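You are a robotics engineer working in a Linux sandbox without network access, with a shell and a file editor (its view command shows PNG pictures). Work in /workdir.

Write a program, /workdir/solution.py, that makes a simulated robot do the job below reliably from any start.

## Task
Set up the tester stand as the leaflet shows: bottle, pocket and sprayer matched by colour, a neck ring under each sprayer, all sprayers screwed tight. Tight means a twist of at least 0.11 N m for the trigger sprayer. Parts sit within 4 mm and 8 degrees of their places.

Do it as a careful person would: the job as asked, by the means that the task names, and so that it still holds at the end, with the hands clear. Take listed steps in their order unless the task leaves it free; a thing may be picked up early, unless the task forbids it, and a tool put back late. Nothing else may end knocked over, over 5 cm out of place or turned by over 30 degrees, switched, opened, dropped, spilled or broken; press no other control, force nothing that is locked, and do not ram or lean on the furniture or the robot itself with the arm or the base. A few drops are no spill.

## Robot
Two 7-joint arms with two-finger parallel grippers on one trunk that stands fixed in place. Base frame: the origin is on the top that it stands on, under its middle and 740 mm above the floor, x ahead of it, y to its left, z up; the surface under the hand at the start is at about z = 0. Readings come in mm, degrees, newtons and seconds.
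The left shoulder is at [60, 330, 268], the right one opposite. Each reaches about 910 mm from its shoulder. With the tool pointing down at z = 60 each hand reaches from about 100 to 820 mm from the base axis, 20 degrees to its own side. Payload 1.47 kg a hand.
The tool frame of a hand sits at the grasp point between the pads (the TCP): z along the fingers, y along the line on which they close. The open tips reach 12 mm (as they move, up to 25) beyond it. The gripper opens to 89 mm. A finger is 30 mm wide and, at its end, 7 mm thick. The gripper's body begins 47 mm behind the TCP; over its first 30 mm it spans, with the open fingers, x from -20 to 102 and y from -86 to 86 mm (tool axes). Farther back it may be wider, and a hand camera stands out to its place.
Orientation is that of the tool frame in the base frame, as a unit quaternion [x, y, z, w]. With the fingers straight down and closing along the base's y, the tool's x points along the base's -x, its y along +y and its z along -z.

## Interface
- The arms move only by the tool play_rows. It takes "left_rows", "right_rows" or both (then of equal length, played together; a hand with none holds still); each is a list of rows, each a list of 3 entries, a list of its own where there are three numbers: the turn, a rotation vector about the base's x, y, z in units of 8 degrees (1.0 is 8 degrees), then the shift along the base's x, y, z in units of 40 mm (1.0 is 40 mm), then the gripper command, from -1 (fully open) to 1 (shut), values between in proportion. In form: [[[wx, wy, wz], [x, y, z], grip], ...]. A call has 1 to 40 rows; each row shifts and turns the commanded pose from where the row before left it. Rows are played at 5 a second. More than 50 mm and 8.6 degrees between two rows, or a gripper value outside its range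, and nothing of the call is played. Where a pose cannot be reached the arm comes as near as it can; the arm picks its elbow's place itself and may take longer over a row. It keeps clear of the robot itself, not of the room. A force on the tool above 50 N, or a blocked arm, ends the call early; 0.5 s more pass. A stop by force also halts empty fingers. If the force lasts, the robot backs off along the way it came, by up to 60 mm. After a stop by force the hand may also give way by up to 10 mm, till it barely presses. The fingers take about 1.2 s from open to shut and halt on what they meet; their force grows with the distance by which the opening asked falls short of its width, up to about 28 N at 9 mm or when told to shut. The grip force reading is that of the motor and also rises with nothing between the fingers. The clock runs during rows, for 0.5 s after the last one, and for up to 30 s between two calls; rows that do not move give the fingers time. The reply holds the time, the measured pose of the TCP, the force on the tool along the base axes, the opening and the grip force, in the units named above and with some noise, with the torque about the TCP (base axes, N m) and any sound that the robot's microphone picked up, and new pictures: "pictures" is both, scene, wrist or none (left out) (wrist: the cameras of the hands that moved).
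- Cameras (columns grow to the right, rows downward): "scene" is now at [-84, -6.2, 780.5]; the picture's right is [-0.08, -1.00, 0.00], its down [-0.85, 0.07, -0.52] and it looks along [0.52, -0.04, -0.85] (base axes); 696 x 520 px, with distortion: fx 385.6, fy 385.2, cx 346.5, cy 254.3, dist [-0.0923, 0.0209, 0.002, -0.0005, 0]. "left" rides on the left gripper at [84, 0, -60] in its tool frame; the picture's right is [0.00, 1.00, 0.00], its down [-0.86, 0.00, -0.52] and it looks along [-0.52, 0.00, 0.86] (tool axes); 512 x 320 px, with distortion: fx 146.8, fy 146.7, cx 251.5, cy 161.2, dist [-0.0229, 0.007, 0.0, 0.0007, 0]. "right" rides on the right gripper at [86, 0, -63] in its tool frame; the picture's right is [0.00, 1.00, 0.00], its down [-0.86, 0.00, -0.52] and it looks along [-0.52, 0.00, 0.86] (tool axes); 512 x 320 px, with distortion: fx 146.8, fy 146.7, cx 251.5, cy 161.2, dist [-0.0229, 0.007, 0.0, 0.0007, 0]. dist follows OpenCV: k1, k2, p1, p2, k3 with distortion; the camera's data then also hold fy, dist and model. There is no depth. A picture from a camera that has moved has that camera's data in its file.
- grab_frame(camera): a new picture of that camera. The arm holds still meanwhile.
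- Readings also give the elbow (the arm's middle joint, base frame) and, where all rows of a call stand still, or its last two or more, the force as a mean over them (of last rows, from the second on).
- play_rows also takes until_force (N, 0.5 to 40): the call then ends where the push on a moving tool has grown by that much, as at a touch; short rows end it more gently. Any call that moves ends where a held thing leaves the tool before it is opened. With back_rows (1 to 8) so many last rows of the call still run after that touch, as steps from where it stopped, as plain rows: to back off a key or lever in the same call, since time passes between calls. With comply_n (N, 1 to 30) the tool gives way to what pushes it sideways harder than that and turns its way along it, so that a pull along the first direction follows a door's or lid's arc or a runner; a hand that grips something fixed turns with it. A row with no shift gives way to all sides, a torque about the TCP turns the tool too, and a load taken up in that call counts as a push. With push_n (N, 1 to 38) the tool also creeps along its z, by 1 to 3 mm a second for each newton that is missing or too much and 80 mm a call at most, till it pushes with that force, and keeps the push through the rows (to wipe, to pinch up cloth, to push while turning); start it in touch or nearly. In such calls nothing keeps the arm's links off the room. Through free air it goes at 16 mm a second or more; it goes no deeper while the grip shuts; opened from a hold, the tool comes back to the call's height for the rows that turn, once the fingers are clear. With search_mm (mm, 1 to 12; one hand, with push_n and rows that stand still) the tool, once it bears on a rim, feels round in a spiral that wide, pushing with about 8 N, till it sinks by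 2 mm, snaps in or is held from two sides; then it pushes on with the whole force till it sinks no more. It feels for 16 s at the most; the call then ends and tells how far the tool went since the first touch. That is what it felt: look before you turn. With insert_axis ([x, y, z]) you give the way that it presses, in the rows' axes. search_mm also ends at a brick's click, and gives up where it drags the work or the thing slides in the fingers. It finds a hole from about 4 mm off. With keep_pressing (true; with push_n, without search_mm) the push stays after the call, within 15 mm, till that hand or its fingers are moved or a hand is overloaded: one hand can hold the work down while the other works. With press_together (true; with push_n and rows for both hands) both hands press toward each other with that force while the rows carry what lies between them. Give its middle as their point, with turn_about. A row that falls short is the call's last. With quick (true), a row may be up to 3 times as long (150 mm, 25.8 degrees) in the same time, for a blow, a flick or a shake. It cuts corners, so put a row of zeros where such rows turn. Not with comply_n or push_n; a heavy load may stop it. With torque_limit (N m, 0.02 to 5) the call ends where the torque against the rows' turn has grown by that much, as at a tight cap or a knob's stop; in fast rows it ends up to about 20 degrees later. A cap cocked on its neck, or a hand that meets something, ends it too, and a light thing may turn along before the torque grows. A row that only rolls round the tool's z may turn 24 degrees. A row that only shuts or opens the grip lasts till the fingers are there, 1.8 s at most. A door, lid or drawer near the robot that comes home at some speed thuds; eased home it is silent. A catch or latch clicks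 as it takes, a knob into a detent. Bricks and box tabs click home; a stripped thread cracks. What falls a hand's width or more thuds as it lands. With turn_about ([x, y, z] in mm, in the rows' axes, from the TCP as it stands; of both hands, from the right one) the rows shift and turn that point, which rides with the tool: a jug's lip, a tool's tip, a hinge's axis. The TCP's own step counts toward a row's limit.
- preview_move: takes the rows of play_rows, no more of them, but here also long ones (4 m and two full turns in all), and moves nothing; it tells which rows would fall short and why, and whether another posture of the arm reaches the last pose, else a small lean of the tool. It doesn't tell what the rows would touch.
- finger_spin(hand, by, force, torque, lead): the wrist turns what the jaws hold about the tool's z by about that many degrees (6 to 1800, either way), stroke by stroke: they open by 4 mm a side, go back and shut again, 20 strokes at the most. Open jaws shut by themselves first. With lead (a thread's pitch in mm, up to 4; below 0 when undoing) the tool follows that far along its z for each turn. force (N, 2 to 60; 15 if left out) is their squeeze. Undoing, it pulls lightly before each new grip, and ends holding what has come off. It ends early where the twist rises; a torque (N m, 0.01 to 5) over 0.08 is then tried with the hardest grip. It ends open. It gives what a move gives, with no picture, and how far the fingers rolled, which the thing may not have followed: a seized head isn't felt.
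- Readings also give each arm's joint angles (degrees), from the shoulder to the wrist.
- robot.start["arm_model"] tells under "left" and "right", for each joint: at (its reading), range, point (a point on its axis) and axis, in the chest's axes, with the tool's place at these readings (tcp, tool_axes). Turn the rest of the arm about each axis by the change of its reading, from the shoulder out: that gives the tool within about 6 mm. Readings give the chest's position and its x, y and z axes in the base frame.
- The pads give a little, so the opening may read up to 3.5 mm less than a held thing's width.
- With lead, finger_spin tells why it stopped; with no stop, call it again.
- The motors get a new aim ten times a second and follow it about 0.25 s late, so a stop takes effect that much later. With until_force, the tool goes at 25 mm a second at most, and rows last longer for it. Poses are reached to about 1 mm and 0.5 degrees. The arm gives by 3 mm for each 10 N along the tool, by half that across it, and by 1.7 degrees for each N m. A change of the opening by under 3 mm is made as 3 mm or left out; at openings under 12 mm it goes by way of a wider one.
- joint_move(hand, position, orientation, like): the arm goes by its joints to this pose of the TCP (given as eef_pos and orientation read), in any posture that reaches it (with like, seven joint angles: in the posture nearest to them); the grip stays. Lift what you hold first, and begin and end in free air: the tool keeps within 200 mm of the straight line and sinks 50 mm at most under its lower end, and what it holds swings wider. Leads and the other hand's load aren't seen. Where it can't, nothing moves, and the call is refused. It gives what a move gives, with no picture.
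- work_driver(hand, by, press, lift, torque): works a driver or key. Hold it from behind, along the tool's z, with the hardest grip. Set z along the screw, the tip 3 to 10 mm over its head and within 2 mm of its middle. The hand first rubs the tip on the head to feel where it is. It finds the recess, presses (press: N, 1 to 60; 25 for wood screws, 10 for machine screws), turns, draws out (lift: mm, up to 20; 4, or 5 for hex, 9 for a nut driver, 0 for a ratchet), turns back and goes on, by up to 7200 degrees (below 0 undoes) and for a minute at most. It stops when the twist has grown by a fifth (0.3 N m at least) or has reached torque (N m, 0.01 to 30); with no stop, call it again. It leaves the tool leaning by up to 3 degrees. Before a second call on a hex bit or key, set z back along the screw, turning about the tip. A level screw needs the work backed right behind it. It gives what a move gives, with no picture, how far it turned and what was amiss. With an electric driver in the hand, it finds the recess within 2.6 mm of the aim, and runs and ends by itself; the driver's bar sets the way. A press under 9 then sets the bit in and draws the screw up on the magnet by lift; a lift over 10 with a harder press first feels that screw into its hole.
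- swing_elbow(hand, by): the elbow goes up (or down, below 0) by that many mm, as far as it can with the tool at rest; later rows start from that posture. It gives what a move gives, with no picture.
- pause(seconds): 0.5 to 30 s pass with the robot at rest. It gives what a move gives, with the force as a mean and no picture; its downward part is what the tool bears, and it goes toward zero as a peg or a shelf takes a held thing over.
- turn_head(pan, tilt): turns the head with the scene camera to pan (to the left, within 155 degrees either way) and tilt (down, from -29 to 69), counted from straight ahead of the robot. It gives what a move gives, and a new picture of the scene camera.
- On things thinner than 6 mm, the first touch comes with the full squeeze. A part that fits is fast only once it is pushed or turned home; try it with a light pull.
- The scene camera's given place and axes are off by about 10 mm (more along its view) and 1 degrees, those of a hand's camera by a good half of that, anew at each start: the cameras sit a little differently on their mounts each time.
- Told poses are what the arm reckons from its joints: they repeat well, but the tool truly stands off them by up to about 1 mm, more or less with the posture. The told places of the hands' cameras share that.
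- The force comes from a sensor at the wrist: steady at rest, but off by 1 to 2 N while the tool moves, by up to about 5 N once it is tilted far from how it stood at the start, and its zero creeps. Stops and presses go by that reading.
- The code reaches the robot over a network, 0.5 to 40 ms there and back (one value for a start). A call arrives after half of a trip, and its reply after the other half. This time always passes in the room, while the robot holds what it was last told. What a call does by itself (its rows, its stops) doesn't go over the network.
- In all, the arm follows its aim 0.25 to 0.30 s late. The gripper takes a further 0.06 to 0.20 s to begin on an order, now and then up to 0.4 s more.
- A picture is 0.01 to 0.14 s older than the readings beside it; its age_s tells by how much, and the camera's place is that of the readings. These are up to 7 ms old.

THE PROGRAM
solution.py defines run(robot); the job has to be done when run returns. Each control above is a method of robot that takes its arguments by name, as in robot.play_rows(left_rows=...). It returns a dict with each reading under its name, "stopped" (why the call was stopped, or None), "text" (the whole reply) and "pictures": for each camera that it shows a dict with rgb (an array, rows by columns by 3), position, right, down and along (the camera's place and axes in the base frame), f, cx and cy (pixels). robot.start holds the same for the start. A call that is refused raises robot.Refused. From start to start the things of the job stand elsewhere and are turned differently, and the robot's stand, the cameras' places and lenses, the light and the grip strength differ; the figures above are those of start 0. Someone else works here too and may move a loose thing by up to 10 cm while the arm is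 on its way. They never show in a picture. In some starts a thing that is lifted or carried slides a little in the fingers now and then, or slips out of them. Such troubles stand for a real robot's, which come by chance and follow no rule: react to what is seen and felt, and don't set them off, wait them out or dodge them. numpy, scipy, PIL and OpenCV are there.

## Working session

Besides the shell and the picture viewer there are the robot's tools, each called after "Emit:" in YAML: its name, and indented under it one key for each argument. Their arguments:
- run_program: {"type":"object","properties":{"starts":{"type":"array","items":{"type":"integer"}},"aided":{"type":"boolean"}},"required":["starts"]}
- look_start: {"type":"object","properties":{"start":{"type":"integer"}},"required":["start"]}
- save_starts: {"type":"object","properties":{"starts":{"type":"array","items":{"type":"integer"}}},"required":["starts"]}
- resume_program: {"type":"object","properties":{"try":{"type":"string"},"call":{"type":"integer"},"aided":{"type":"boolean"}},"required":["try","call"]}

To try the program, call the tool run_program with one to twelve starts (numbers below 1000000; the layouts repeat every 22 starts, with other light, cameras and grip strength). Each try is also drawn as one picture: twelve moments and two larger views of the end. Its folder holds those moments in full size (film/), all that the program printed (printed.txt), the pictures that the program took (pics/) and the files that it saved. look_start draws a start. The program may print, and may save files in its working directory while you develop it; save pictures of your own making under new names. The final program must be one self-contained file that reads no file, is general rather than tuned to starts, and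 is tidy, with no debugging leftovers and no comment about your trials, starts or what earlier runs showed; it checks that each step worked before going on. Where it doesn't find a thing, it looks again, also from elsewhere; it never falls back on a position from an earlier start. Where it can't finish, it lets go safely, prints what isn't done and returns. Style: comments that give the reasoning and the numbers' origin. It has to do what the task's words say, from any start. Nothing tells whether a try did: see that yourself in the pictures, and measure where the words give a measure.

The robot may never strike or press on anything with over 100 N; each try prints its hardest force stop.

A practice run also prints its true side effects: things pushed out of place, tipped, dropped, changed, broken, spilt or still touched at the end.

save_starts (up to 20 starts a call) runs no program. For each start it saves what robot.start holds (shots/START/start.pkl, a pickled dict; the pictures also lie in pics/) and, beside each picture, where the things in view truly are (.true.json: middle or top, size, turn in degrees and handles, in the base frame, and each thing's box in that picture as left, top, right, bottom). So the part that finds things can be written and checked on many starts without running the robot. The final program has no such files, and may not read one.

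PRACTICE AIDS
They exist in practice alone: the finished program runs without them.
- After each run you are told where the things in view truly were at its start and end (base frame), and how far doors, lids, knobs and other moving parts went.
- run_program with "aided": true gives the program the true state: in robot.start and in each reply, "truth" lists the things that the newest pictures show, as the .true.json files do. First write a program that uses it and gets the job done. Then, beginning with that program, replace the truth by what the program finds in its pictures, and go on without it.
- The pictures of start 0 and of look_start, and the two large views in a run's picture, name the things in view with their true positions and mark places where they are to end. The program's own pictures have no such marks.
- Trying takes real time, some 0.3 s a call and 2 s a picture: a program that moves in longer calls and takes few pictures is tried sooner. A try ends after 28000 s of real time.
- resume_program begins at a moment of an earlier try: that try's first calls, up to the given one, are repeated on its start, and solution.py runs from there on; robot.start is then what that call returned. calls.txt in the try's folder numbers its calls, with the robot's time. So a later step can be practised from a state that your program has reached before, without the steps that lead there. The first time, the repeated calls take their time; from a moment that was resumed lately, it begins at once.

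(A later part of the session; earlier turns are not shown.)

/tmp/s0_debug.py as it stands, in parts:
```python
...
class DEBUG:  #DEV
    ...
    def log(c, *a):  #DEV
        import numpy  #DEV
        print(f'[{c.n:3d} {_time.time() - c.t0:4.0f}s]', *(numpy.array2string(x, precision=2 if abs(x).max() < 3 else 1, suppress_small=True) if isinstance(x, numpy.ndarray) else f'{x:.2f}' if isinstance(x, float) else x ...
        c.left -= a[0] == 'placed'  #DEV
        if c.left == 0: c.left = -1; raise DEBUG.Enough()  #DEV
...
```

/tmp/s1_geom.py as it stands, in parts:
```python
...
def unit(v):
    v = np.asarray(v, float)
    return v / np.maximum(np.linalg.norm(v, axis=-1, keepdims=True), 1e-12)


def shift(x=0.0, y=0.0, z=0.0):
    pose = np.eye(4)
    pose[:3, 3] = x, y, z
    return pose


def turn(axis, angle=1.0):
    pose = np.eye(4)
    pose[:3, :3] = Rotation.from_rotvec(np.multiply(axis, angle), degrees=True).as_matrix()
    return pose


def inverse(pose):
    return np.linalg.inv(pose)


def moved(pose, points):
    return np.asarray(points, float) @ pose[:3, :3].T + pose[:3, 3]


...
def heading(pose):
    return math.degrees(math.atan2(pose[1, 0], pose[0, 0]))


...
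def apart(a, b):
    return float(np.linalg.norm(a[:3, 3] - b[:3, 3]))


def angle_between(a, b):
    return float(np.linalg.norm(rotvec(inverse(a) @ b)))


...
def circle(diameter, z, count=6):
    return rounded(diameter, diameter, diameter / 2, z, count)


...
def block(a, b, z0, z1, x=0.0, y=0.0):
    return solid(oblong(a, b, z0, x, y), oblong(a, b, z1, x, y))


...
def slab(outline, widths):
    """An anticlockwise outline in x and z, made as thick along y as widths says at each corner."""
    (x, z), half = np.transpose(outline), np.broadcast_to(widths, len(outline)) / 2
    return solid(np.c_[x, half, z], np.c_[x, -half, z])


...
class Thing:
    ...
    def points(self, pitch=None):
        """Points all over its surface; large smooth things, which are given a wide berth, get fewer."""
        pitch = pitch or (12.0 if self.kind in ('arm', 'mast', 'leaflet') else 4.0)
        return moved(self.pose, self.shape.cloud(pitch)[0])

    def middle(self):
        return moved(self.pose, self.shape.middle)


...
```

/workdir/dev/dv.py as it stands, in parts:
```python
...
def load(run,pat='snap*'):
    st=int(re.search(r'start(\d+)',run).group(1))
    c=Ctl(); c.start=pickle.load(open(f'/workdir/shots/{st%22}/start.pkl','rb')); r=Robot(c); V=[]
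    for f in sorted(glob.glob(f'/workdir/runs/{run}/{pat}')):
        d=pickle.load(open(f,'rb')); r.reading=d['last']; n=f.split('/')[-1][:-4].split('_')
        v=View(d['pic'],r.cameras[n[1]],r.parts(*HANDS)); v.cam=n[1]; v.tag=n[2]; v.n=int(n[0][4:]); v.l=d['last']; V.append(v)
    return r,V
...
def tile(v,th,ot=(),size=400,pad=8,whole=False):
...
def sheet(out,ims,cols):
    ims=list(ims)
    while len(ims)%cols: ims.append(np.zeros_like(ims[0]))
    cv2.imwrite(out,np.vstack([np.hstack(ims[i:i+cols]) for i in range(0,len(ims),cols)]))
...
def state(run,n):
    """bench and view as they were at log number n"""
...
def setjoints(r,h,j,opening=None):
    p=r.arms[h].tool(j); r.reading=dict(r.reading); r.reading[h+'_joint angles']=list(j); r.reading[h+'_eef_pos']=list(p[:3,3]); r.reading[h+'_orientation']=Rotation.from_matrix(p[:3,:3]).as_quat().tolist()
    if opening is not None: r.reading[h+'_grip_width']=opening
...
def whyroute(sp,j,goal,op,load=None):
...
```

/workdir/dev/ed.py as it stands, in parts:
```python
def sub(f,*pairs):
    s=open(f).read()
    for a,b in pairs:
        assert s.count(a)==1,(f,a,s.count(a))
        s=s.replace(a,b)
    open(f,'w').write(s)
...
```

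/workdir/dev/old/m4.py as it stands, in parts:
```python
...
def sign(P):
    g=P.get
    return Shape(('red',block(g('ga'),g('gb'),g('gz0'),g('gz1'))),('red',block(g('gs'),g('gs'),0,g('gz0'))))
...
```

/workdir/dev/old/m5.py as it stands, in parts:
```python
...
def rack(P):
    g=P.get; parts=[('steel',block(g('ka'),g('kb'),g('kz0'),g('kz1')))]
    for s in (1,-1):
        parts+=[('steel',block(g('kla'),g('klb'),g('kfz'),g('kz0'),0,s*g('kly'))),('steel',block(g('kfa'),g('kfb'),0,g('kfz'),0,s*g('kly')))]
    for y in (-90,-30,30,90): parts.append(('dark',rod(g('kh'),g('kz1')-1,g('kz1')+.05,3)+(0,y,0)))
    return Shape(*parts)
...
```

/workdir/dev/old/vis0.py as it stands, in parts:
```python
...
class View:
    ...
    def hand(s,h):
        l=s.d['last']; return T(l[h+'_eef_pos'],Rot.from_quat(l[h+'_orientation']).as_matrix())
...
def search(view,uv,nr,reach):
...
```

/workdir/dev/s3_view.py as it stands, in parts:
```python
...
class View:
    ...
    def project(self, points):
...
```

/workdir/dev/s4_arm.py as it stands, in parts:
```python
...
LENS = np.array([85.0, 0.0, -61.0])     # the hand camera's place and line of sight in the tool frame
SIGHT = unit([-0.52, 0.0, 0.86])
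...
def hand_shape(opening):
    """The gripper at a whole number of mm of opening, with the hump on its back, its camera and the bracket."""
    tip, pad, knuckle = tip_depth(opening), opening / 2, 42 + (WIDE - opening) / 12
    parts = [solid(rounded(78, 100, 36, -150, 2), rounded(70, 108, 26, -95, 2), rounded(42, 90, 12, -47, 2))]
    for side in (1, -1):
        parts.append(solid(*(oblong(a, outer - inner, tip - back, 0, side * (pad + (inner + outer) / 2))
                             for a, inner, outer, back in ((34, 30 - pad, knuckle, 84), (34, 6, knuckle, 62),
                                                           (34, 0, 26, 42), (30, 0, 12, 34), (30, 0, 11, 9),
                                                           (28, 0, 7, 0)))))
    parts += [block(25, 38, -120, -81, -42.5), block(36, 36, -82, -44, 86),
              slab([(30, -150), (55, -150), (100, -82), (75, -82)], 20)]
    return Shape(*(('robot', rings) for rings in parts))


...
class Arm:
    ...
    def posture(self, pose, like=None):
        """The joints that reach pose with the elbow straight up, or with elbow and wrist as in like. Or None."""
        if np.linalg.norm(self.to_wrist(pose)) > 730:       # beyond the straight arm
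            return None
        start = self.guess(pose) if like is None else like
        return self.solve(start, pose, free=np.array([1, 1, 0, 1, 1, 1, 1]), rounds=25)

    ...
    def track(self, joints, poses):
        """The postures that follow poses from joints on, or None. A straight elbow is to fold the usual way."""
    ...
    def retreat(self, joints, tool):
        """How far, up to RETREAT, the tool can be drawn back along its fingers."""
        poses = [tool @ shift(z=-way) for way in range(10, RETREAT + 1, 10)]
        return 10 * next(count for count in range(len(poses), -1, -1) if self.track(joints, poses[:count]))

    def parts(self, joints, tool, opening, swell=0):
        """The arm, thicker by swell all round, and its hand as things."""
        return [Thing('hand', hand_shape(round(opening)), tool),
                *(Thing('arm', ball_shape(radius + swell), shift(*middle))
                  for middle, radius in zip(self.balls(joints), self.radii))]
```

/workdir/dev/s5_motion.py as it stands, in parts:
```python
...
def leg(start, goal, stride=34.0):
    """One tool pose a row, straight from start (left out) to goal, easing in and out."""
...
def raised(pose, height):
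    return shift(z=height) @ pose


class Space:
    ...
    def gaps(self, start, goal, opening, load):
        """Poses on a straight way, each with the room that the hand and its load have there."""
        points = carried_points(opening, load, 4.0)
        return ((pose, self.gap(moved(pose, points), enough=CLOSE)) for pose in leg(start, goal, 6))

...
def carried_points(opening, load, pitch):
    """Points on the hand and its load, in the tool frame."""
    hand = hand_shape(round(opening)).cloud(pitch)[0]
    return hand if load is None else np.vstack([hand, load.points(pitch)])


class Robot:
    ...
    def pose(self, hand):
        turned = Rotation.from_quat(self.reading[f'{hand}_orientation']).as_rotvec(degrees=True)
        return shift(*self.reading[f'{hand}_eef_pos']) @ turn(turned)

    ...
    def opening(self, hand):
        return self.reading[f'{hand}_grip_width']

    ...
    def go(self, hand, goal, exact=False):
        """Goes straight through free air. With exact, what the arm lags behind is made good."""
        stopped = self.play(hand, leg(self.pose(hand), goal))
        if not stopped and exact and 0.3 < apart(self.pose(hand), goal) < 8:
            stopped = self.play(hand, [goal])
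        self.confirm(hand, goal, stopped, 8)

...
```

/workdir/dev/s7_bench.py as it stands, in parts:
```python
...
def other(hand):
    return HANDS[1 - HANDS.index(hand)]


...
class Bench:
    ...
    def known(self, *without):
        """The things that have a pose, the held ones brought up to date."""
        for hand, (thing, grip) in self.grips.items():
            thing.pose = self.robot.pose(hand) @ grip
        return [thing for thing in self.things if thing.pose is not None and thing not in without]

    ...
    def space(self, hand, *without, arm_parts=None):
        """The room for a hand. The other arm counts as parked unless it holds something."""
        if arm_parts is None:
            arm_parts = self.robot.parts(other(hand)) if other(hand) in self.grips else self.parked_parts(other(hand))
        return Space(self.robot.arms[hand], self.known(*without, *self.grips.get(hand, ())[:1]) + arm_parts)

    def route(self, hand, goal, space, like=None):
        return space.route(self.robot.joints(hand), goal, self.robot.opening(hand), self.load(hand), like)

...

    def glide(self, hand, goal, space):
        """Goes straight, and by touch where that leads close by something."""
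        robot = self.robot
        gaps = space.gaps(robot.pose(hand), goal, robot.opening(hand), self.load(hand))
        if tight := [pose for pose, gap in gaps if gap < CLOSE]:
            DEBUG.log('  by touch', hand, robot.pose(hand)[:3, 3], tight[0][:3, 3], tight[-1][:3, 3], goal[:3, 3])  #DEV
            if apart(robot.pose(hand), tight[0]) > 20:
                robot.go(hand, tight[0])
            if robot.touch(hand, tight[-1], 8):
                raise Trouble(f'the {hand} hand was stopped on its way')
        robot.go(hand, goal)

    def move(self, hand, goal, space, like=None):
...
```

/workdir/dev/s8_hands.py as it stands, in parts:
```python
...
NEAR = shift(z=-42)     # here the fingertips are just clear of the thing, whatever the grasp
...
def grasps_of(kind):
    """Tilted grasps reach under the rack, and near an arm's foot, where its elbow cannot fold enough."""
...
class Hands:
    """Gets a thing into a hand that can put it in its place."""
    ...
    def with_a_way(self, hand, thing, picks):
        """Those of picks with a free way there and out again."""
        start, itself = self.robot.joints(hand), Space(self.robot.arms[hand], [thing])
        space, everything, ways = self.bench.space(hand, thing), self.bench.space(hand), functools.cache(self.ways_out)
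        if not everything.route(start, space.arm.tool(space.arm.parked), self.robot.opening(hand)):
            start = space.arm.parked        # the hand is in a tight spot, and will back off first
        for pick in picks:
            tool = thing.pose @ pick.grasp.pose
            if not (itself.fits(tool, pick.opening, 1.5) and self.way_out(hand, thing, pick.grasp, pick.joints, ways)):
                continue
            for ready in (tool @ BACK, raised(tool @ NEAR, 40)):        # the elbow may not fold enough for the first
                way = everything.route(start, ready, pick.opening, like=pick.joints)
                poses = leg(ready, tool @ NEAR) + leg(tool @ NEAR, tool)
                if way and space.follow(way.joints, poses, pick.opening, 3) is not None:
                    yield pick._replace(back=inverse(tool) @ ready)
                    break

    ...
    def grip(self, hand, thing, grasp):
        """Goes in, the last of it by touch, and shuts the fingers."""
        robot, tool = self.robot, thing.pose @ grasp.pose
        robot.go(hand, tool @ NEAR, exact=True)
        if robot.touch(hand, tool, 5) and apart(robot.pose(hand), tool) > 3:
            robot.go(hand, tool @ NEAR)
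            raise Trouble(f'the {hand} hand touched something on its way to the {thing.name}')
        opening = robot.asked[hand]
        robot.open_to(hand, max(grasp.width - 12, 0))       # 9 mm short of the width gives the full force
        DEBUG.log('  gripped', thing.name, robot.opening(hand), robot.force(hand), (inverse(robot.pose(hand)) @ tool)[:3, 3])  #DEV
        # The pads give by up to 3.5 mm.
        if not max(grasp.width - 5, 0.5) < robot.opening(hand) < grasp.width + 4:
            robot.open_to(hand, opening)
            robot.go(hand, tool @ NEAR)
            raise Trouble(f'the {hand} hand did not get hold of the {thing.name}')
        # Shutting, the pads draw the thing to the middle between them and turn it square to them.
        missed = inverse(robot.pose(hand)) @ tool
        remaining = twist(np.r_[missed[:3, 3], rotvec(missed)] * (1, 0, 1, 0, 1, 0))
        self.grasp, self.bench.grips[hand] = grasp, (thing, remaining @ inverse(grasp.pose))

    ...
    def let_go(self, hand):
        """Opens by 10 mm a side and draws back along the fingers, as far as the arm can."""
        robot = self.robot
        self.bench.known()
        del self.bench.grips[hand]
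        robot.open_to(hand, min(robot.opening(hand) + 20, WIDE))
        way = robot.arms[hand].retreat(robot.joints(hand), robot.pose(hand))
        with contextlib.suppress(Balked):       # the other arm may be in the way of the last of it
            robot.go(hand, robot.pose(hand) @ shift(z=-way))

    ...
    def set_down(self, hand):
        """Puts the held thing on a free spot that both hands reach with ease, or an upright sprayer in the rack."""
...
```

View /tmp/o.png

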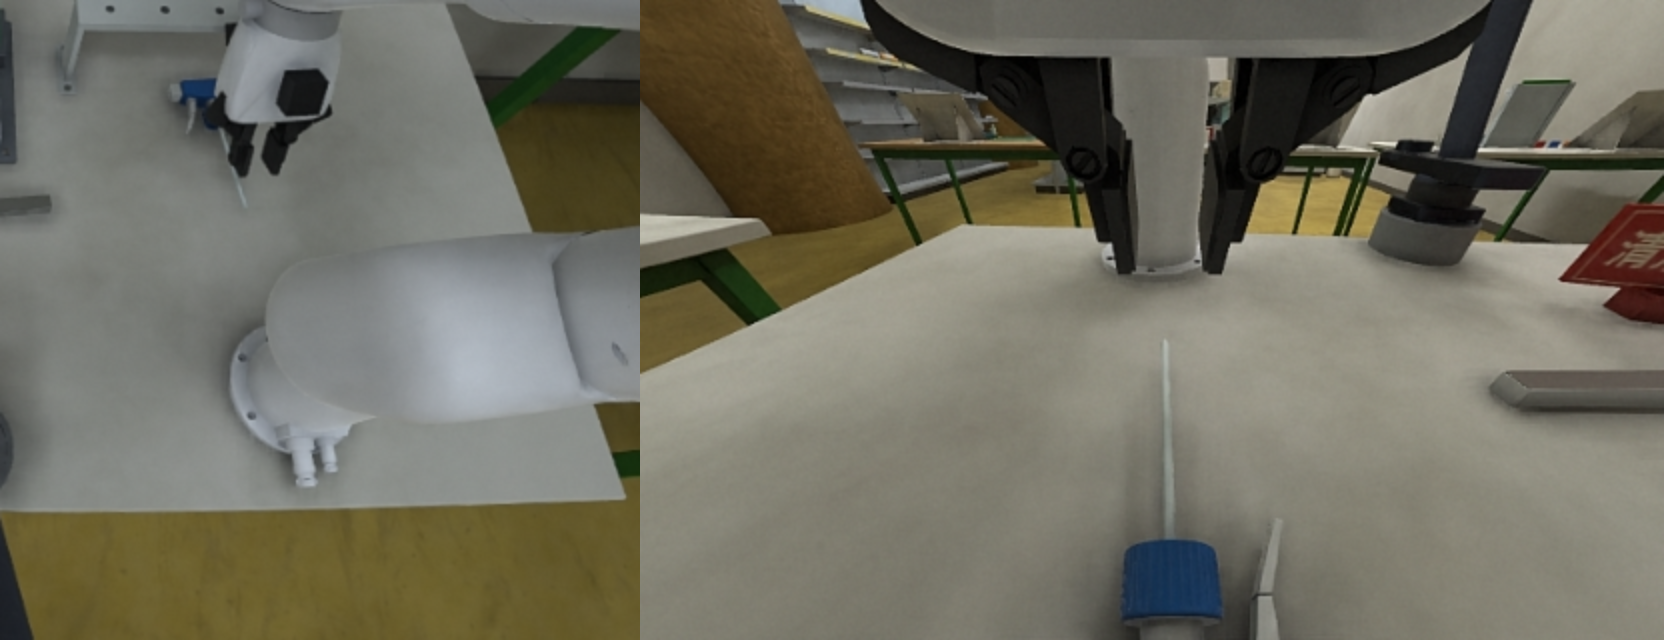

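```bash
cd /workdir/dev; export OMP_NUM_THREADS=1; cat > w13.py <<'E'
from dv import *
DEBUG.save=False; DEBUG.log=lambda *a:None
r,b,v=state('048_start90',58); h='right'; arm=r.arms[h]; P0=r.pose(h); print('rack',b.rack.pose[:3,3],heading(b.rack.pose),r.opening(h))
R=b.rack.points(1.0); T=cKDTree(R)
for k in (0,10,15,20,26,30,35,40):
    p=raised(P0,-k); H=moved(p,carried_points(26,None,1.5)); d,i=T.query(H); print(k,'gap %.1f'%d.min(),'at tool',moved(inverse(p),H[d.argmin()]),'rack',R[i[d.argmin()]],'edge in tool',moved(inverse(p),[402,H[d.argmin()][1],122.5]))
# close pictures of the other hand's camera
best=[]
for f in sorted(glob.glob('/workdir/runs/048_start*/snap*_over.pkl')+glob.glob('/workdir/runs/048_start9[08]/snap*_place.pkl')):
    d=pickle.load(open(f,'rb')); cam=f.split('_')[-2]
    if cam=='scene': continue
    run=f.split('/')[-2]; n=int(f.split('snap')[1][:3]); o=other(cam); l=d['last']
    P=shift(*l[o+'_eef_pos'])@turn(Rotation.from_quat(l[o+'_orientation']).as_rotvec(degrees=True)); c=moved(P,(90,0,-70))-np.array(d['pic']['position'])
    if np.linalg.norm(c)<330 and unit(c)@d['pic']['along']>0.6: best.append((round(np.linalg.norm(c)/abs(unit(c)@P[:3,1])**2),run,n,o))
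best.sort(); print(best[:6]); ims=[]
for _,run,n,o in best[:4]:
    r,b,v=state(run,n+1); hand=r.parts(o)[1]; uv=v.project(moved(hand.pose,hand.shape.corners[-(16+16):])); c=v.project(moved(hand.pose,[(85,0,-80)]))[0]; k=5
    im=pickle.load(open(glob.glob(f'/workdir/runs/{run}/snap{n:03d}*')[0],'rb'))['pic']['rgb'][:,:,::-1]
    im=cv2.warpAffine(im,np.array([[k,0,300-k*c[0]],[0,k,300-k*c[1]]]),(600,600),flags=cv2.INTER_CUBIC); im=(255*(im/255.)**0.6).astype(np.uint8)
    for p in uv: cv2.circle(im,tuple(int(x) for x in 300+k*(p-c)),3,(255,0,255),-1)
    ims.append(im)
sheet('/tmp/o.png',ims,2)
E
python w13.py
```

```text
rack [ 429.8 -249.    -0. ] -179.8834058872085 26.5
0 gap 12.8 at tool [104.   18.  -58.6] rack [ 409.9 -312.3  121.6] edge in tool [109.2  18.3 -55.6]
10 gap 8.6 at tool [104.   18.  -67.4] rack [ 409.9 -312.3  121.6] edge in tool [105.   18.  -64.7]
15 gap 6.5 at tool [104.   18.  -71.8] rack [ 409.9 -312.3  121.6] edge in tool [102.9  17.9 -69.3]
20 gap 4.4 at tool [104.   18.  -76.2] rack [ 409.9 -312.3  121.6] edge in tool [100.9  17.7 -73.8]
26 gap 1.9 at tool [104.  18. -82.] rack [ 409.9 -312.3  121.6] edge in tool [ 98.4  17.5 -79.3]
30 gap 1.7 at tool [104.  18. -82.] rack [ 409.9 -312.3  118.8] edge in tool [ 96.7  17.5 -82.9]
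35 gap 1.7 at tool [104.  18. -82.] rack [ 409.9 -312.3  113.3] edge in tool [ 94.6  17.4 -87.5]
40 gap 2.9 at tool [104.  18. -82.] rack [ 410.4 -311.8  110.5] edge in tool [ 92.6  17.4 -92. ]
[(276, '048_start98', 64, 'right'), (277, '048_start90', 68, 'right'), (281, '048_start90', 25, 'left'), (293, '048_start90', 72, 'left'), (302, '048_start90', 54, 'left'), (303, '048_start90', 44, 'right')]
```

View /tmp/o.png

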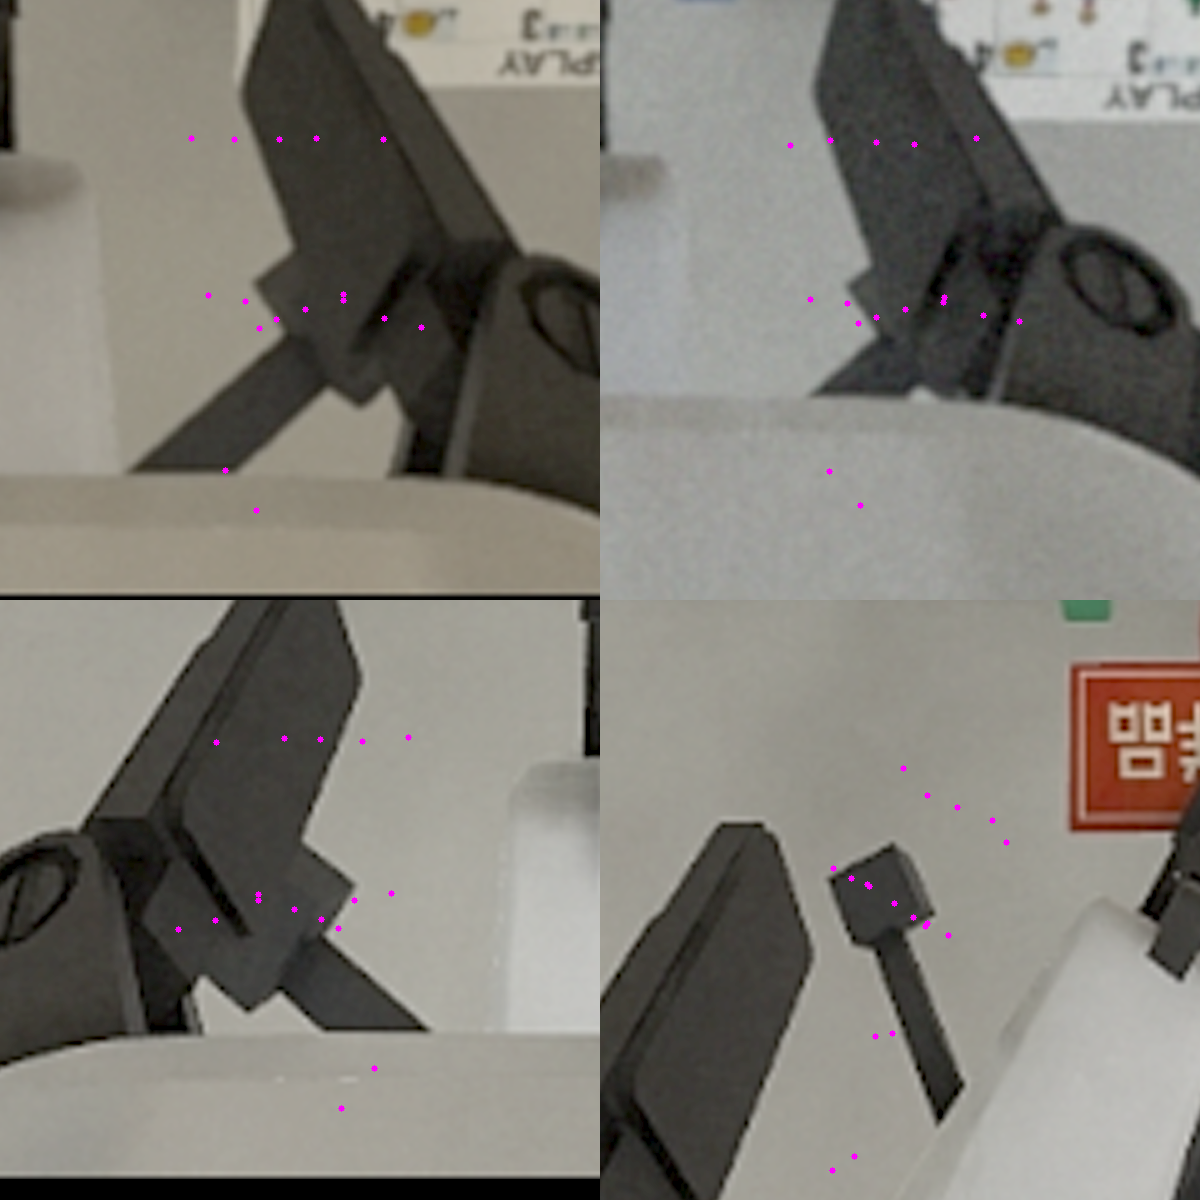

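```bash
cd /workdir/dev; export OMP_NUM_THREADS=1; cat > w14.py <<'E'
from dv import *
import sys
DEBUG.save=False; DEBUG.log=lambda *a:None
best=[]
for f in sorted(glob.glob('/workdir/runs/04[78]_start*/snap*_over.pkl')+glob.glob('/workdir/runs/04[78]_start*/snap*_place.pkl')):
    d=pickle.load(open(f,'rb')); cam=f.split('_')[-2]
    if cam=='scene': continue
    run=f.split('/')[-2]; n=int(f.split('snap')[1][:3]); o=other(cam); l=d['last']
    P=shift(*l[o+'_eef_pos'])@turn(Rotation.from_quat(l[o+'_orientation']).as_rotvec(degrees=True)); c=moved(P,(90,0,-70))-np.array(d['pic']['position'])
    if np.linalg.norm(c)<330 and unit(c)@d['pic']['along']>0.6: best.append((round(np.linalg.norm(c)),run,n,o,(unit(c)@P[:3,:3]).round(1)))
best.sort(key=lambda e:e[0]); pickle.dump(best,open('/tmp/best.pkl','wb'))
for i,e in enumerate(best): print(i,*e)
E
python w14.py | awk 'NR%3==1' | head -40
```

```text
0 185 047_start103 60 left [-0.9 -0.4 -0.3]
3 192 047_start98 25 left [ 0.  -1.  -0.1]
6 199 047_start98 52 left [-0.8  0.4 -0.4]
9 217 048_start93 59 right [-0.7 -0.4 -0.6]
12 222 048_start103 76 left [ 0.3 -1.  -0.1]
15 225 047_start103 85 left [ 0.3 -0.9 -0.1]
18 230 048_start103 26 left [ 0.4 -0.9 -0.1]
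21 230 048_start98 64 right [ 0.4  0.9 -0.1]
24 231 048_start93 67 right [ 0.4  0.9 -0.1]
27 233 048_start90 25 left [ 0.4 -0.9 -0.1]
30 238 047_start66 54 right [ 0.4  0.9 -0.2]
33 238 047_start98 48 right [ 0.4  0.9 -0.2]
36 238 048_start103 57 left [ 0.4 -0.9 -0.2]
39 238 048_start90 61 left [ 0.4 -0.9 -0.2]
42 238 048_start93 54 right [ 0.4  0.9 -0.2]
45 239 047_start103 61 right [ 0.4  0.9 -0.2]
48 239 047_start66 50 right [ 0.4  0.9 -0.2]
51 239 047_start98 53 right [ 0.4  0.9 -0.2]
54 239 048_start98 40 right [ 0.4  0.9 -0.2]
57 240 047_start103 66 left [ 0.4 -0.9 -0.2]
60 240 048_start98 51 right [ 0.4  0.9 -0.2]
63 241 048_start98 57 right [ 0.4  0.9 -0.2]
66 242 048_start93 65 right [ 0.4  0.9 -0.3]
69 243 048_start103 66 left [ 0.4 -0.9 -0.3]
72 259 048_start98 68 left [ 0.6  0.8 -0.2]
75 311 047_start98 69 left [ 0.3 -1.   0.1]
```

```bash
cd /workdir/dev; export OMP_NUM_THREADS=1; cat > w15.py <<'E'
from dv import *
import sys
DEBUG.save=False; DEBUG.log=lambda *a:None
best=pickle.load(open('/tmp/best.pkl','rb'))
a,w,d0,d1=map(float,sys.argv[1:5]); ims=[]
cube=moved(shift(*LENS)@turn(Y,-31.2),block(a,w,-d1,-d0))[1:3]
strut=slab([(30,-150),(55,-150),(100,-82),(75,-82)],20)[1:3] if len(sys.argv)<6 else slab(eval(sys.argv[5]),float(sys.argv[6]))[1:3]
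for i in (0,6,9,21,30,33,36,45,75):
    _,run,n,o,_=best[i]; r,b,v=state(run,n+1); P=r.pose(o); c=v.project(moved(P,[(80,0,-100)]))[0]; k=4
    im=pickle.load(open(glob.glob(f'/workdir/runs/{run}/snap{n:03d}*')[0],'rb'))['pic']['rgb'][:,:,::-1]
    im=cv2.warpAffine(im,np.array([[k,0,200-k*c[0]],[0,k,200-k*c[1]]]),(400,400),flags=cv2.INTER_CUBIC); im=(255*(im/255.)**0.6).astype(np.uint8)
    for S,col in ((cube,(255,0,255)),(strut,(255,255,0))):
        uv=[(200+k*(v.project(moved(P,q))-c)).astype(int) for q in S]
        cv2.polylines(im,uv,True,col,1)
        for p,q in zip(*uv): cv2.line(im,tuple(map(int,p)),tuple(map(int,q)),col,1)
    ims.append(im)
sheet('/tmp/o.png',ims,3); print(cube.reshape(-1,3).min(0),cube.reshape(-1,3).max(0))
E
python w15.py 30 30 4 32
```

```text
[ 74.2 -15.  -96.1] [114.4  15.  -56.7]
```

View /tmp/o.png

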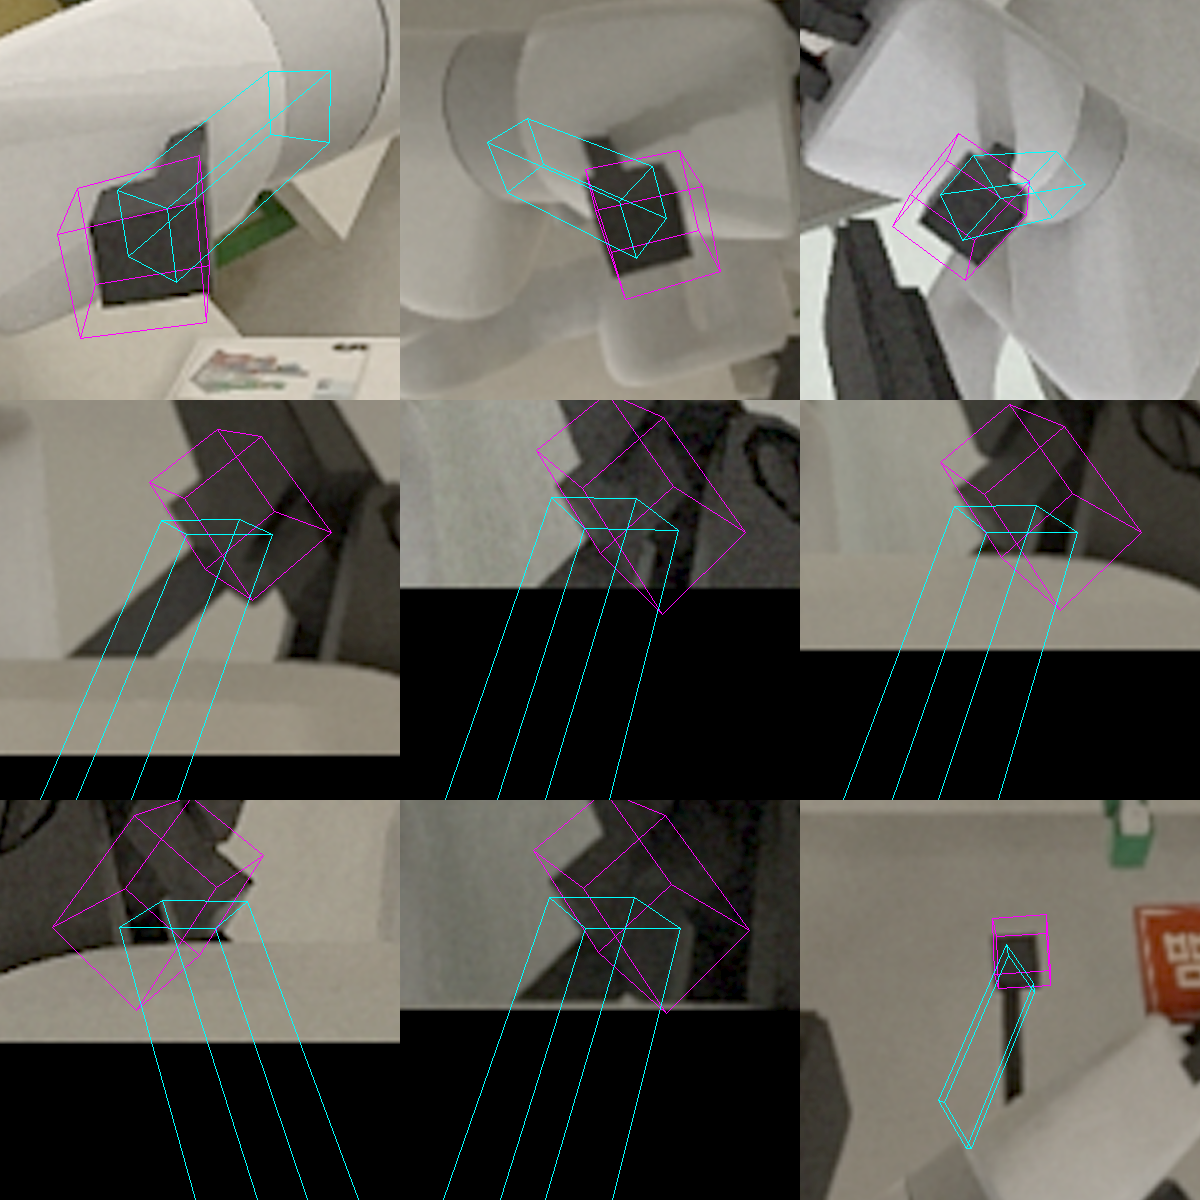

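```bash
cd /workdir/dev; export OMP_NUM_THREADS=1; sed -i 's/^strut=.*/strut=moved(shift(*LENS)@turn(Y,-31.2),block(64,14,-28,-13,-44))[1:3]/' w15.py; python w15.py 27 27 7 33
```

```text
[ 77.1 -13.5 -96.2] [113.6  13.5 -60. ]
```

View /tmp/o.png

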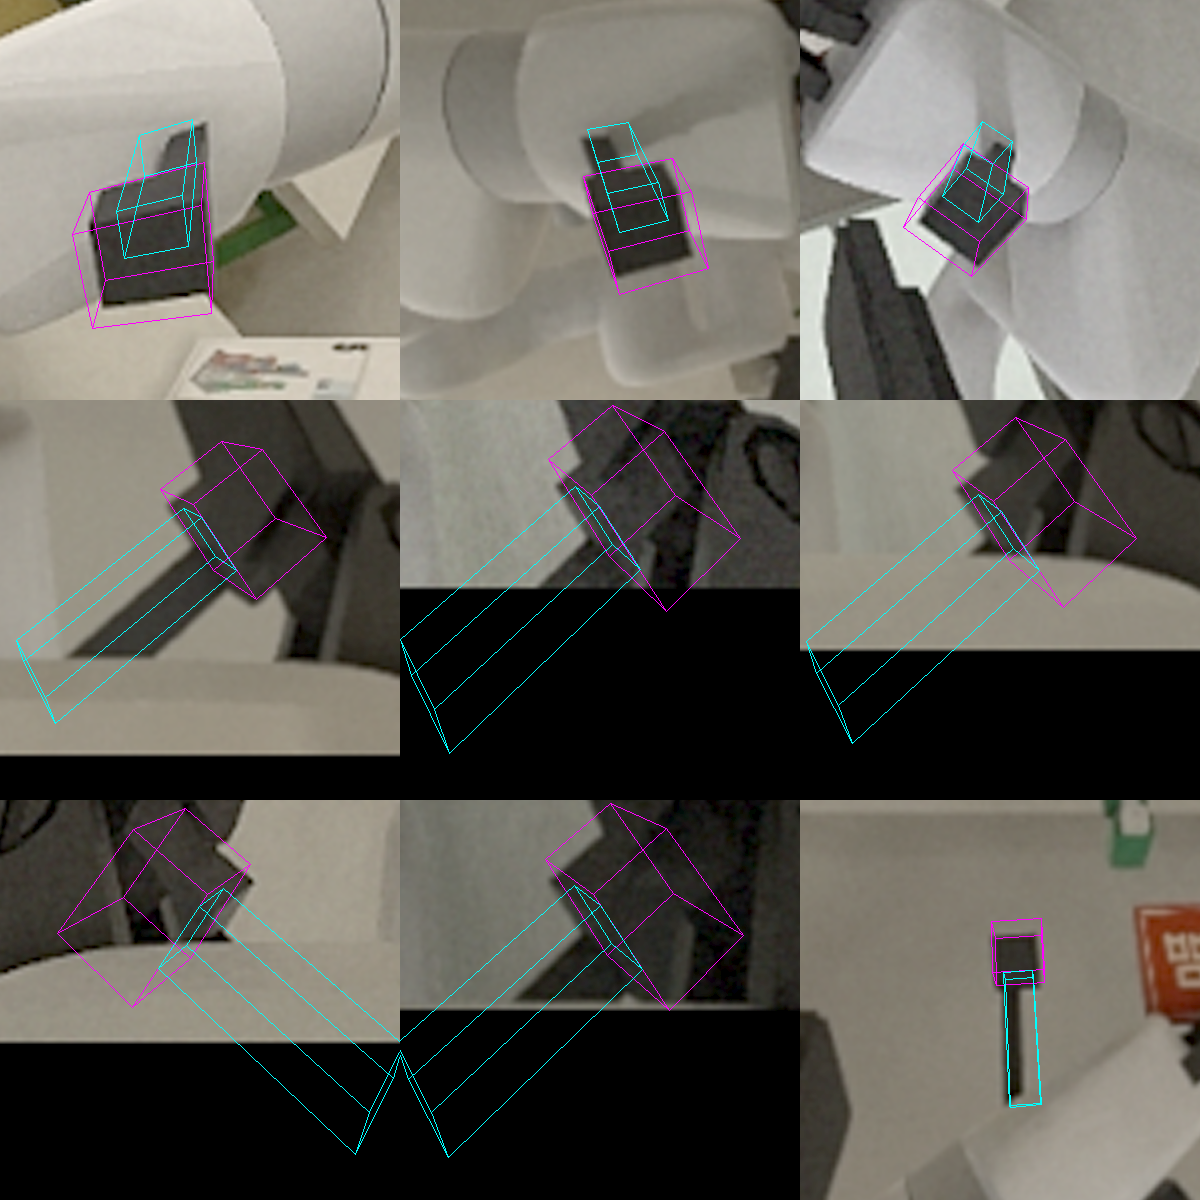

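```bash
cd /workdir/dev; export OMP_NUM_THREADS=1; python - <<'E'
from ed import *
sub('s4_arm.py',
('''    parts += [block(25, 38, -120, -81, -42.5), block(36, 36, -82, -44, 86),
              slab([(30, -150), (55, -150), (100, -82), (75, -82)], 20)]
''','''    camera = shift(*LENS) @ turn(Y, math.degrees(math.asin(SIGHT[0])))
    parts += [block(25, 38, -120, -81, -42.5), moved(camera, block(28, 28, -34, -4, -1)),
              moved(camera, block(64, 14, -32, -16, -44))]
'''),("its camera and the bracket.","its camera and the strut."))
sub('s7_bench.py',
("    def glide(self, hand, goal, space):","    def glide(self, hand, goal, space, exact=False):"),
("        robot.go(hand, goal)\n","        robot.go(hand, goal, exact)\n"))
sub('s8_hands.py',
("poses = leg(ready, tool @ NEAR) + leg(tool @ NEAR, tool)","poses = leg(ready, tool @ NEAR, 8) + leg(tool @ NEAR, tool, 8)"),
("        robot.go(hand, tool @ NEAR, exact=True)\n","        self.bench.glide(hand, tool @ NEAR, self.bench.space(hand, thing), exact=True)\n"),
('''        robot = self.robot
        self.bench.known()
        del self.bench.grips[hand]
''','''        bench, robot, space = self.bench, self.robot, self.bench.space(hand)
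        del bench.grips[hand]
'''),
("            robot.go(hand, robot.pose(hand) @ shift(z=-way))","            bench.glide(hand, robot.pose(hand) @ shift(z=-way), space)"))
E
sed -n '/pick red sprayer right/,+8p' ../runs/048_start103/log.txt | sed -e 's/  */ /g' | cut -c1-200; awk '$2>800 && $2<880' ../runs/048_start103/calls.txt | awk '{printf "%s:%s:%s ", $1,$2,$4}'
cat > w16.py <<'E'
from dv import *
DEBUG.save=False
DEBUG.log=lambda *a:print(*a)
r,b,v=state('048_start103',49); h='right'; arm=r.arms[h]; H=Hands(b); x=b.sprayers['red']
tool=r.pose(h)@shift(z=80); g=min(grasps_of('sprayer'),key=lambda g:apart(x.pose@g.pose,tool)+angle_between(x.pose@g.pose,tool)); print(apart(x.pose@g.pose,tool))
grip=inverse(g.pose); setjoints(r,h,arm.posture(raised(tool,200)),4.2); b.grips[h]=x,grip
def trav(hand,goal,like=None):
    w=b.route(hand,goal,b.space(hand)); j=arm.track(w.joints,leg(goal,raised(goal,-25)))[-1]; t=arm.tool(j); print('at',t[:3,3],t[:3,2],j,arm.retreat(j,t))
    setjoints(r,h,j,24); sp=b.space(h); print(np.array([gp for _,gp in sp.gaps(t,t@shift(z=-60),24,None)]))
    j=arm.track(j,leg(t,t@shift(z=-60)))[-1]; setjoints(r,h,j,24); x.pose=t@grip; del b.grips[h]; print(j)
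    P=moved(arm.tool(j),carried_points(24,None,4.)); print({y.name:round(cdist(P[::3],y.points()).min()) for y in b.known()})
    whyroute(b.space(h),j,arm.tool(arm.parked),24); raise SystemExit
b.travel=trav; H.set_down(h)
E
python w16.py | cut -c1-260
```

```text
[ 48 977s] pick red sprayer right [ 409.4 -467.4 33.9] tilt 49 16.20 6.24 [-11. 36. 0. 105. -17. 85. 54.]
[ 49 1003s] see red sprayer [ 2.89 0.36 -0.46] 0.74 off [2.1 1.1 0.4]
[ 49 1009s] gripped red sprayer 4.30 [1.3 1.8 0. ] [ 0.14 0.06 -0.39]
[ 49 1018s] way out [ 68.9 -57.9 0. ]
[ 49 1030s] set down red sprayer [286.8 145. 16.3] lean 92
[ 49 1068s] pick red sprayer left [339.3 92.9 31.4] tilt 2 26.20 1.08 [ 40. 4. 0. 152. 1. 22. -6.]
[ 49 1084s] no way right [ 129.5 -724.9 425.8]
[ 49 1084s] back off right [20.3 51.4 43. ] 27351.93
[ 50 1098s] see red sprayer [-0.64 0.46 -0.17] 0.75 off [ 0.1 -0.5 -1.1]
429:813.4:play_rows 430:816.0:joint_move 431:818.6:joint_move 432:821.0:joint_move 433:822.5:joint_move 434:825.5:play_rows 435:825.6:grab_frame 436:827.5:play_rows 437:828.7:play_rows 438:831.6:play_rows 439:833.6:play_rows 440:839.2:play_rows 441:844.2:play_rows 442:850.5:play_rows 443:853.4:play_rows 444:855.0:joint_move 445:856.7:joint_move 446:859.1:play_rows 447:861.5:play_rows 448:863.3:play_rows 449:865.1:play_rows 1.6599561041743036
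set down red sprayer [286.8 145.   16.3] lean 92
at [293.9 116.6  32.3] [ 0.7  0.2 -0.7] [ 75.1  23.1  -1.2 131.5 -97.4  40.2  34.5] 60
[inf inf inf 4.8 1.9 1.1 0.7 0.6 1.  1.  1.3 1.  0.6]
[ 78.3  13.7   1.9 137.8 -88.5  43.6  29.5]
{'stand': 77, 'leaflet': 269, 'blue bottle': 161, 'green bottle': 243, 'red bottle': 84, 'white bottle': 176, 'rack': 343, 'ring': 188, 'post': 54, 'blue sprayer': 471, 'green sprayer': 314, 'red sprayer': 21, 'white sprayer': 190, 'sign': 1}
goal [ 129.6 -724.8  425.9] [-80. -12.   0.  97.   0.  95.  -0.] True
 h 216 [-80. -12.   0.  97.   0.  95.  -0.] True True
   up 0/8 [ 78.3  13.7   1.9 137.8 -88.5  43.6  29.5] column 158 arm 27 (ball 26) hand 0.5 at [137.4 155.9  89. ] zmin 38 xmax 284
 h 256 [-80. -12.   0.  97.   0.  95.  -0.] True True
   up 0/9 [ 78.3  13.7   1.9 137.8 -88.5  43.6  29.5] column 158 arm 27 (ball 26) hand 0.5 at [137.4 155.9  89. ] zmin 38 xmax 284
 h 296 [-80. -12.   0.  97.   0.  95.  -0.] True True
   up 0/10 [ 78.3  13.7   1.9 137.8 -88.5  43.6  29.5] column 158 arm 27 (ball 26) hand 0.5 at [137.4 155.9  89. ] zmin 38 xmax 284
 h 336 [-80. -12.   0.  97.   0.  95.  -0.] True True
   up 0/11 [ 78.3  13.7   1.9 137.8 -88.5  43.6  29.5] column 158 arm 27 (ball 26) hand 0.5 at [137.4 155.9  89. ] zmin 38 xmax 284
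 h 386 [-80. -12.   0.  97.   0.  95.  -0.] True True
   up 0/13 [ 78.3  13.7   1.9 137.8 -88.5  43.6  29.5] column 158 arm 27 (ball 26) hand 0.5 at [137.4 155.9  89. ] zmin 38 xmax 284
```

```bash
cd /workdir/dev; export OMP_NUM_THREADS=1; grep -E 'find sign|see sign' ../runs/048_start103/log.txt | sed -e 's/  */ /g' | cut -c1-200; cat > w17.py <<'E'
from dv import *
DEBUG.save=False
ims=[]
for n in (72,73):
    r,b,v=state('048_start103',n); T=[t for t in DEBUG.truth if 'sign' in t['name']]; print(n,b.sign.middle(),heading(b.sign.pose),[(t['centre'],t.get('turn',t.get('yaw'))) for t in T])
    ims.append(tile(v,[b.sign],b.known(b.sign),size=700,whole=True))
print(T[0].keys())
sheet('/tmp/o.png',ims,2)
E
python w17.py
```

```text
[ 11 208s] find sign [107. 123.3 44.5] lean 0 [0.85 0.85 0.85 0.85 0.85 0.04 0. 0. ] off [ 0. -0.7 -0.5]
[ 72 2034s] see sign [-5.2 -2.9 -0. ] 0.70 off [10.5 13.8 -1.5]
[ 73 2038s] see sign [-0.02 0.02 -0. ] 0.65 off [10.5 13.8 -1.5]
[ 84 2185s] see sign [4.2 0.3 0. ] 0.84 off [ 0.6 -0.9 -1.8]
72 [107.7 123.7  44.5] 134.9459042350864 [([92.0, 107.0, 46.0], 54.0)]
73 [102.5 120.8  44.5] 143.98918021341944 [([92.0, 107.0, 46.0], 54.0)]
dict_keys(['name', 'centre', 'size', 'yaw', 'tilt', 'foot_top_z'])
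```

View /tmp/o.png

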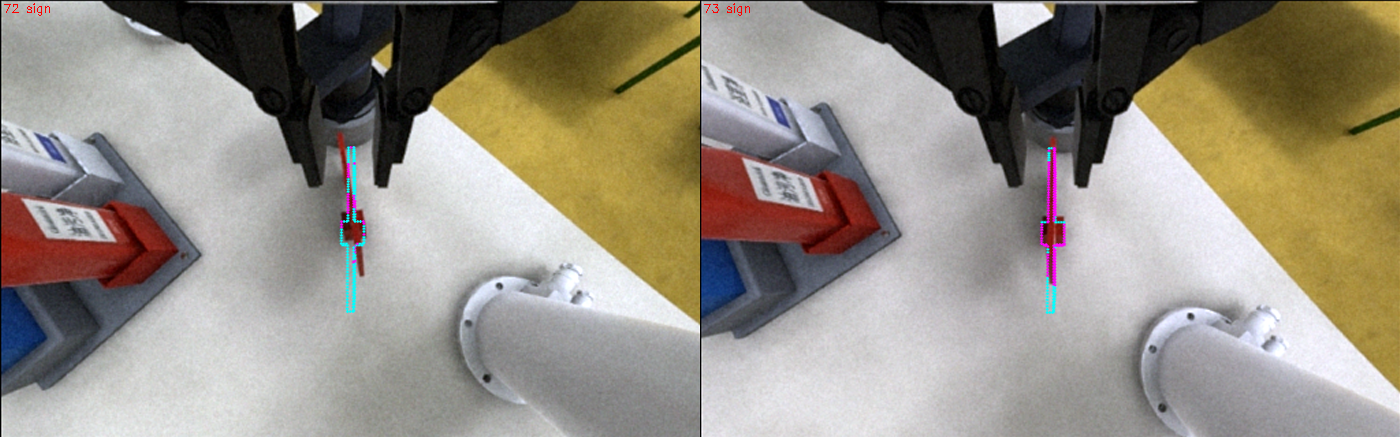

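```bash
cd /workdir/dev; export OMP_NUM_THREADS=1; python - <<'E'
import re,glob,collections,numpy as np
D=collections.defaultdict(list)
for f in glob.glob('/workdir/runs/0[34]*/log.txt'):
    for l in open(f):
        m=re.search(r'held (.*?) \[.*?\] \[.*?\] ([\d.]+) (\d+) off \[.*?\] off \[(.*?)\]',l)
        if m: D[m[1].split()[-1] if 'white' not in m[1] else m[1]].append((float(m[2]),np.linalg.norm(list(map(float,m[4].split()))),f.split('/')[-2]))
for k,v in D.items():
    v.sort(); print(k,len(v),[(q,round(e,1),r[:3]) for q,e,r in v[:7]],'bad',[(q,round(e,1),r[:3]) for q,e,r in v if e>3.5][-6:])
E
```

```text
white bottle 29 [(0.48, np.float64(3.5), '030'), (0.57, np.float64(3.1), '036'), (0.57, np.float64(4.0), '047'), (0.57, np.float64(5.6), '048'), (0.61, np.float64(0.4), '047'), (0.61, np.float64(1.0), '030'), (0.63, np.float64(1.8), '036')] bad [(0.48, np.float64(3.5), '030'), (0.57, np.float64(4.0), '047'), (0.57, np.float64(5.6), '048'), (0.63, np.float64(6.6), '040'), (0.64, np.float64(5.1), '048')]
bottle 97 [(0.45, np.float64(1.4), '030'), (0.45, np.float64(14.3), '048'), (0.46, np.float64(1.6), '034'), (0.49, np.float64(1.2), '036'), (0.49, np.float64(14.8), '048'), (0.5, np.float64(4.3), '047'), (0.51, np.float64(4.7), '036')] bad [(0.57, np.float64(12.4), '047'), (0.57, np.float64(13.1), '030'), (0.57, np.float64(13.5), '034'), (0.58, np.float64(13.8), '030'), (0.59, np.float64(13.6), '048'), (0.61, np.float64(12.8), '030')]
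ring 112 [(0.54, np.float64(1.1), '034'), (0.55, np.float64(1.3), '030'), (0.55, np.float64(3.1), '034'), (0.57, np.float64(1.2), '040'), (0.57, np.float64(3.5), '030'), (0.58, np.float64(1.1), '042'), (0.58, np.float64(2.4), '042')] bad [(0.58, np.float64(3.5), '034'), (0.65, np.float64(3.7), '047'), (0.7, np.float64(3.7), '048')]
white sprayer 43 [(0.57, np.float64(2.4), '030'), (0.61, np.float64(2.0), '042'), (0.64, np.float64(1.5), '047'), (0.65, np.float64(1.5), '042'), (0.66, np.float64(1.5), '034'), (0.67, np.float64(1.5), '040'), (0.67, np.float64(1.6), '030')] bad [(0.74, np.float64(3.8), '034')]
sprayer 150 [(0.49, np.float64(7.0), '030'), (0.52, np.float64(1.7), '030'), (0.56, np.float64(3.2), '030'), (0.56, np.float64(7.1), '030'), (0.58, np.float64(0.4), '030'), (0.58, np.float64(2.3), '030'), (0.59, np.float64(7.1), '030')] bad [(0.64, np.float64(3.7), '030'), (0.64, np.float64(4.0), '030'), (0.64, np.float64(6.6), '030'), (0.67, np.float64(4.3), '030'), (0.69, np.float64(4.3), '030'), (0.69, np.float64(5.5), '030')]
post 76 [(0.5, np.float64(4.6), '036'), (0.52, np.float64(4.7), '036'), (0.59, np.float64(0.8), '040'), (0.59, np.float64(0.8), '047'), (0.61, np.float64(0.4), '048'), (0.61, np.float64(0.7), '047'), (0.61, np.float64(1.0), '034')] bad [(0.5, np.float64(4.6), '036'), (0.52, np.float64(4.7), '036')]
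sign 26 [(0.28, np.float64(18.1), '048'), (0.28, np.float64(21.3), '048'), (0.31, np.float64(22.8), '048'), (0.33, np.float64(21.9), '048'), (0.68, np.float64(0.7), '036'), (0.7, np.float64(4.2), '031'), (0.79, np.float64(1.1), '048')] bad [(0.28, np.float64(18.1), '048'), (0.28, np.float64(21.3), '048'), (0.31, np.float64(22.8), '048'), (0.33, np.float64(21.9), '048'), (0.7, np.float64(4.2), '031')]
```

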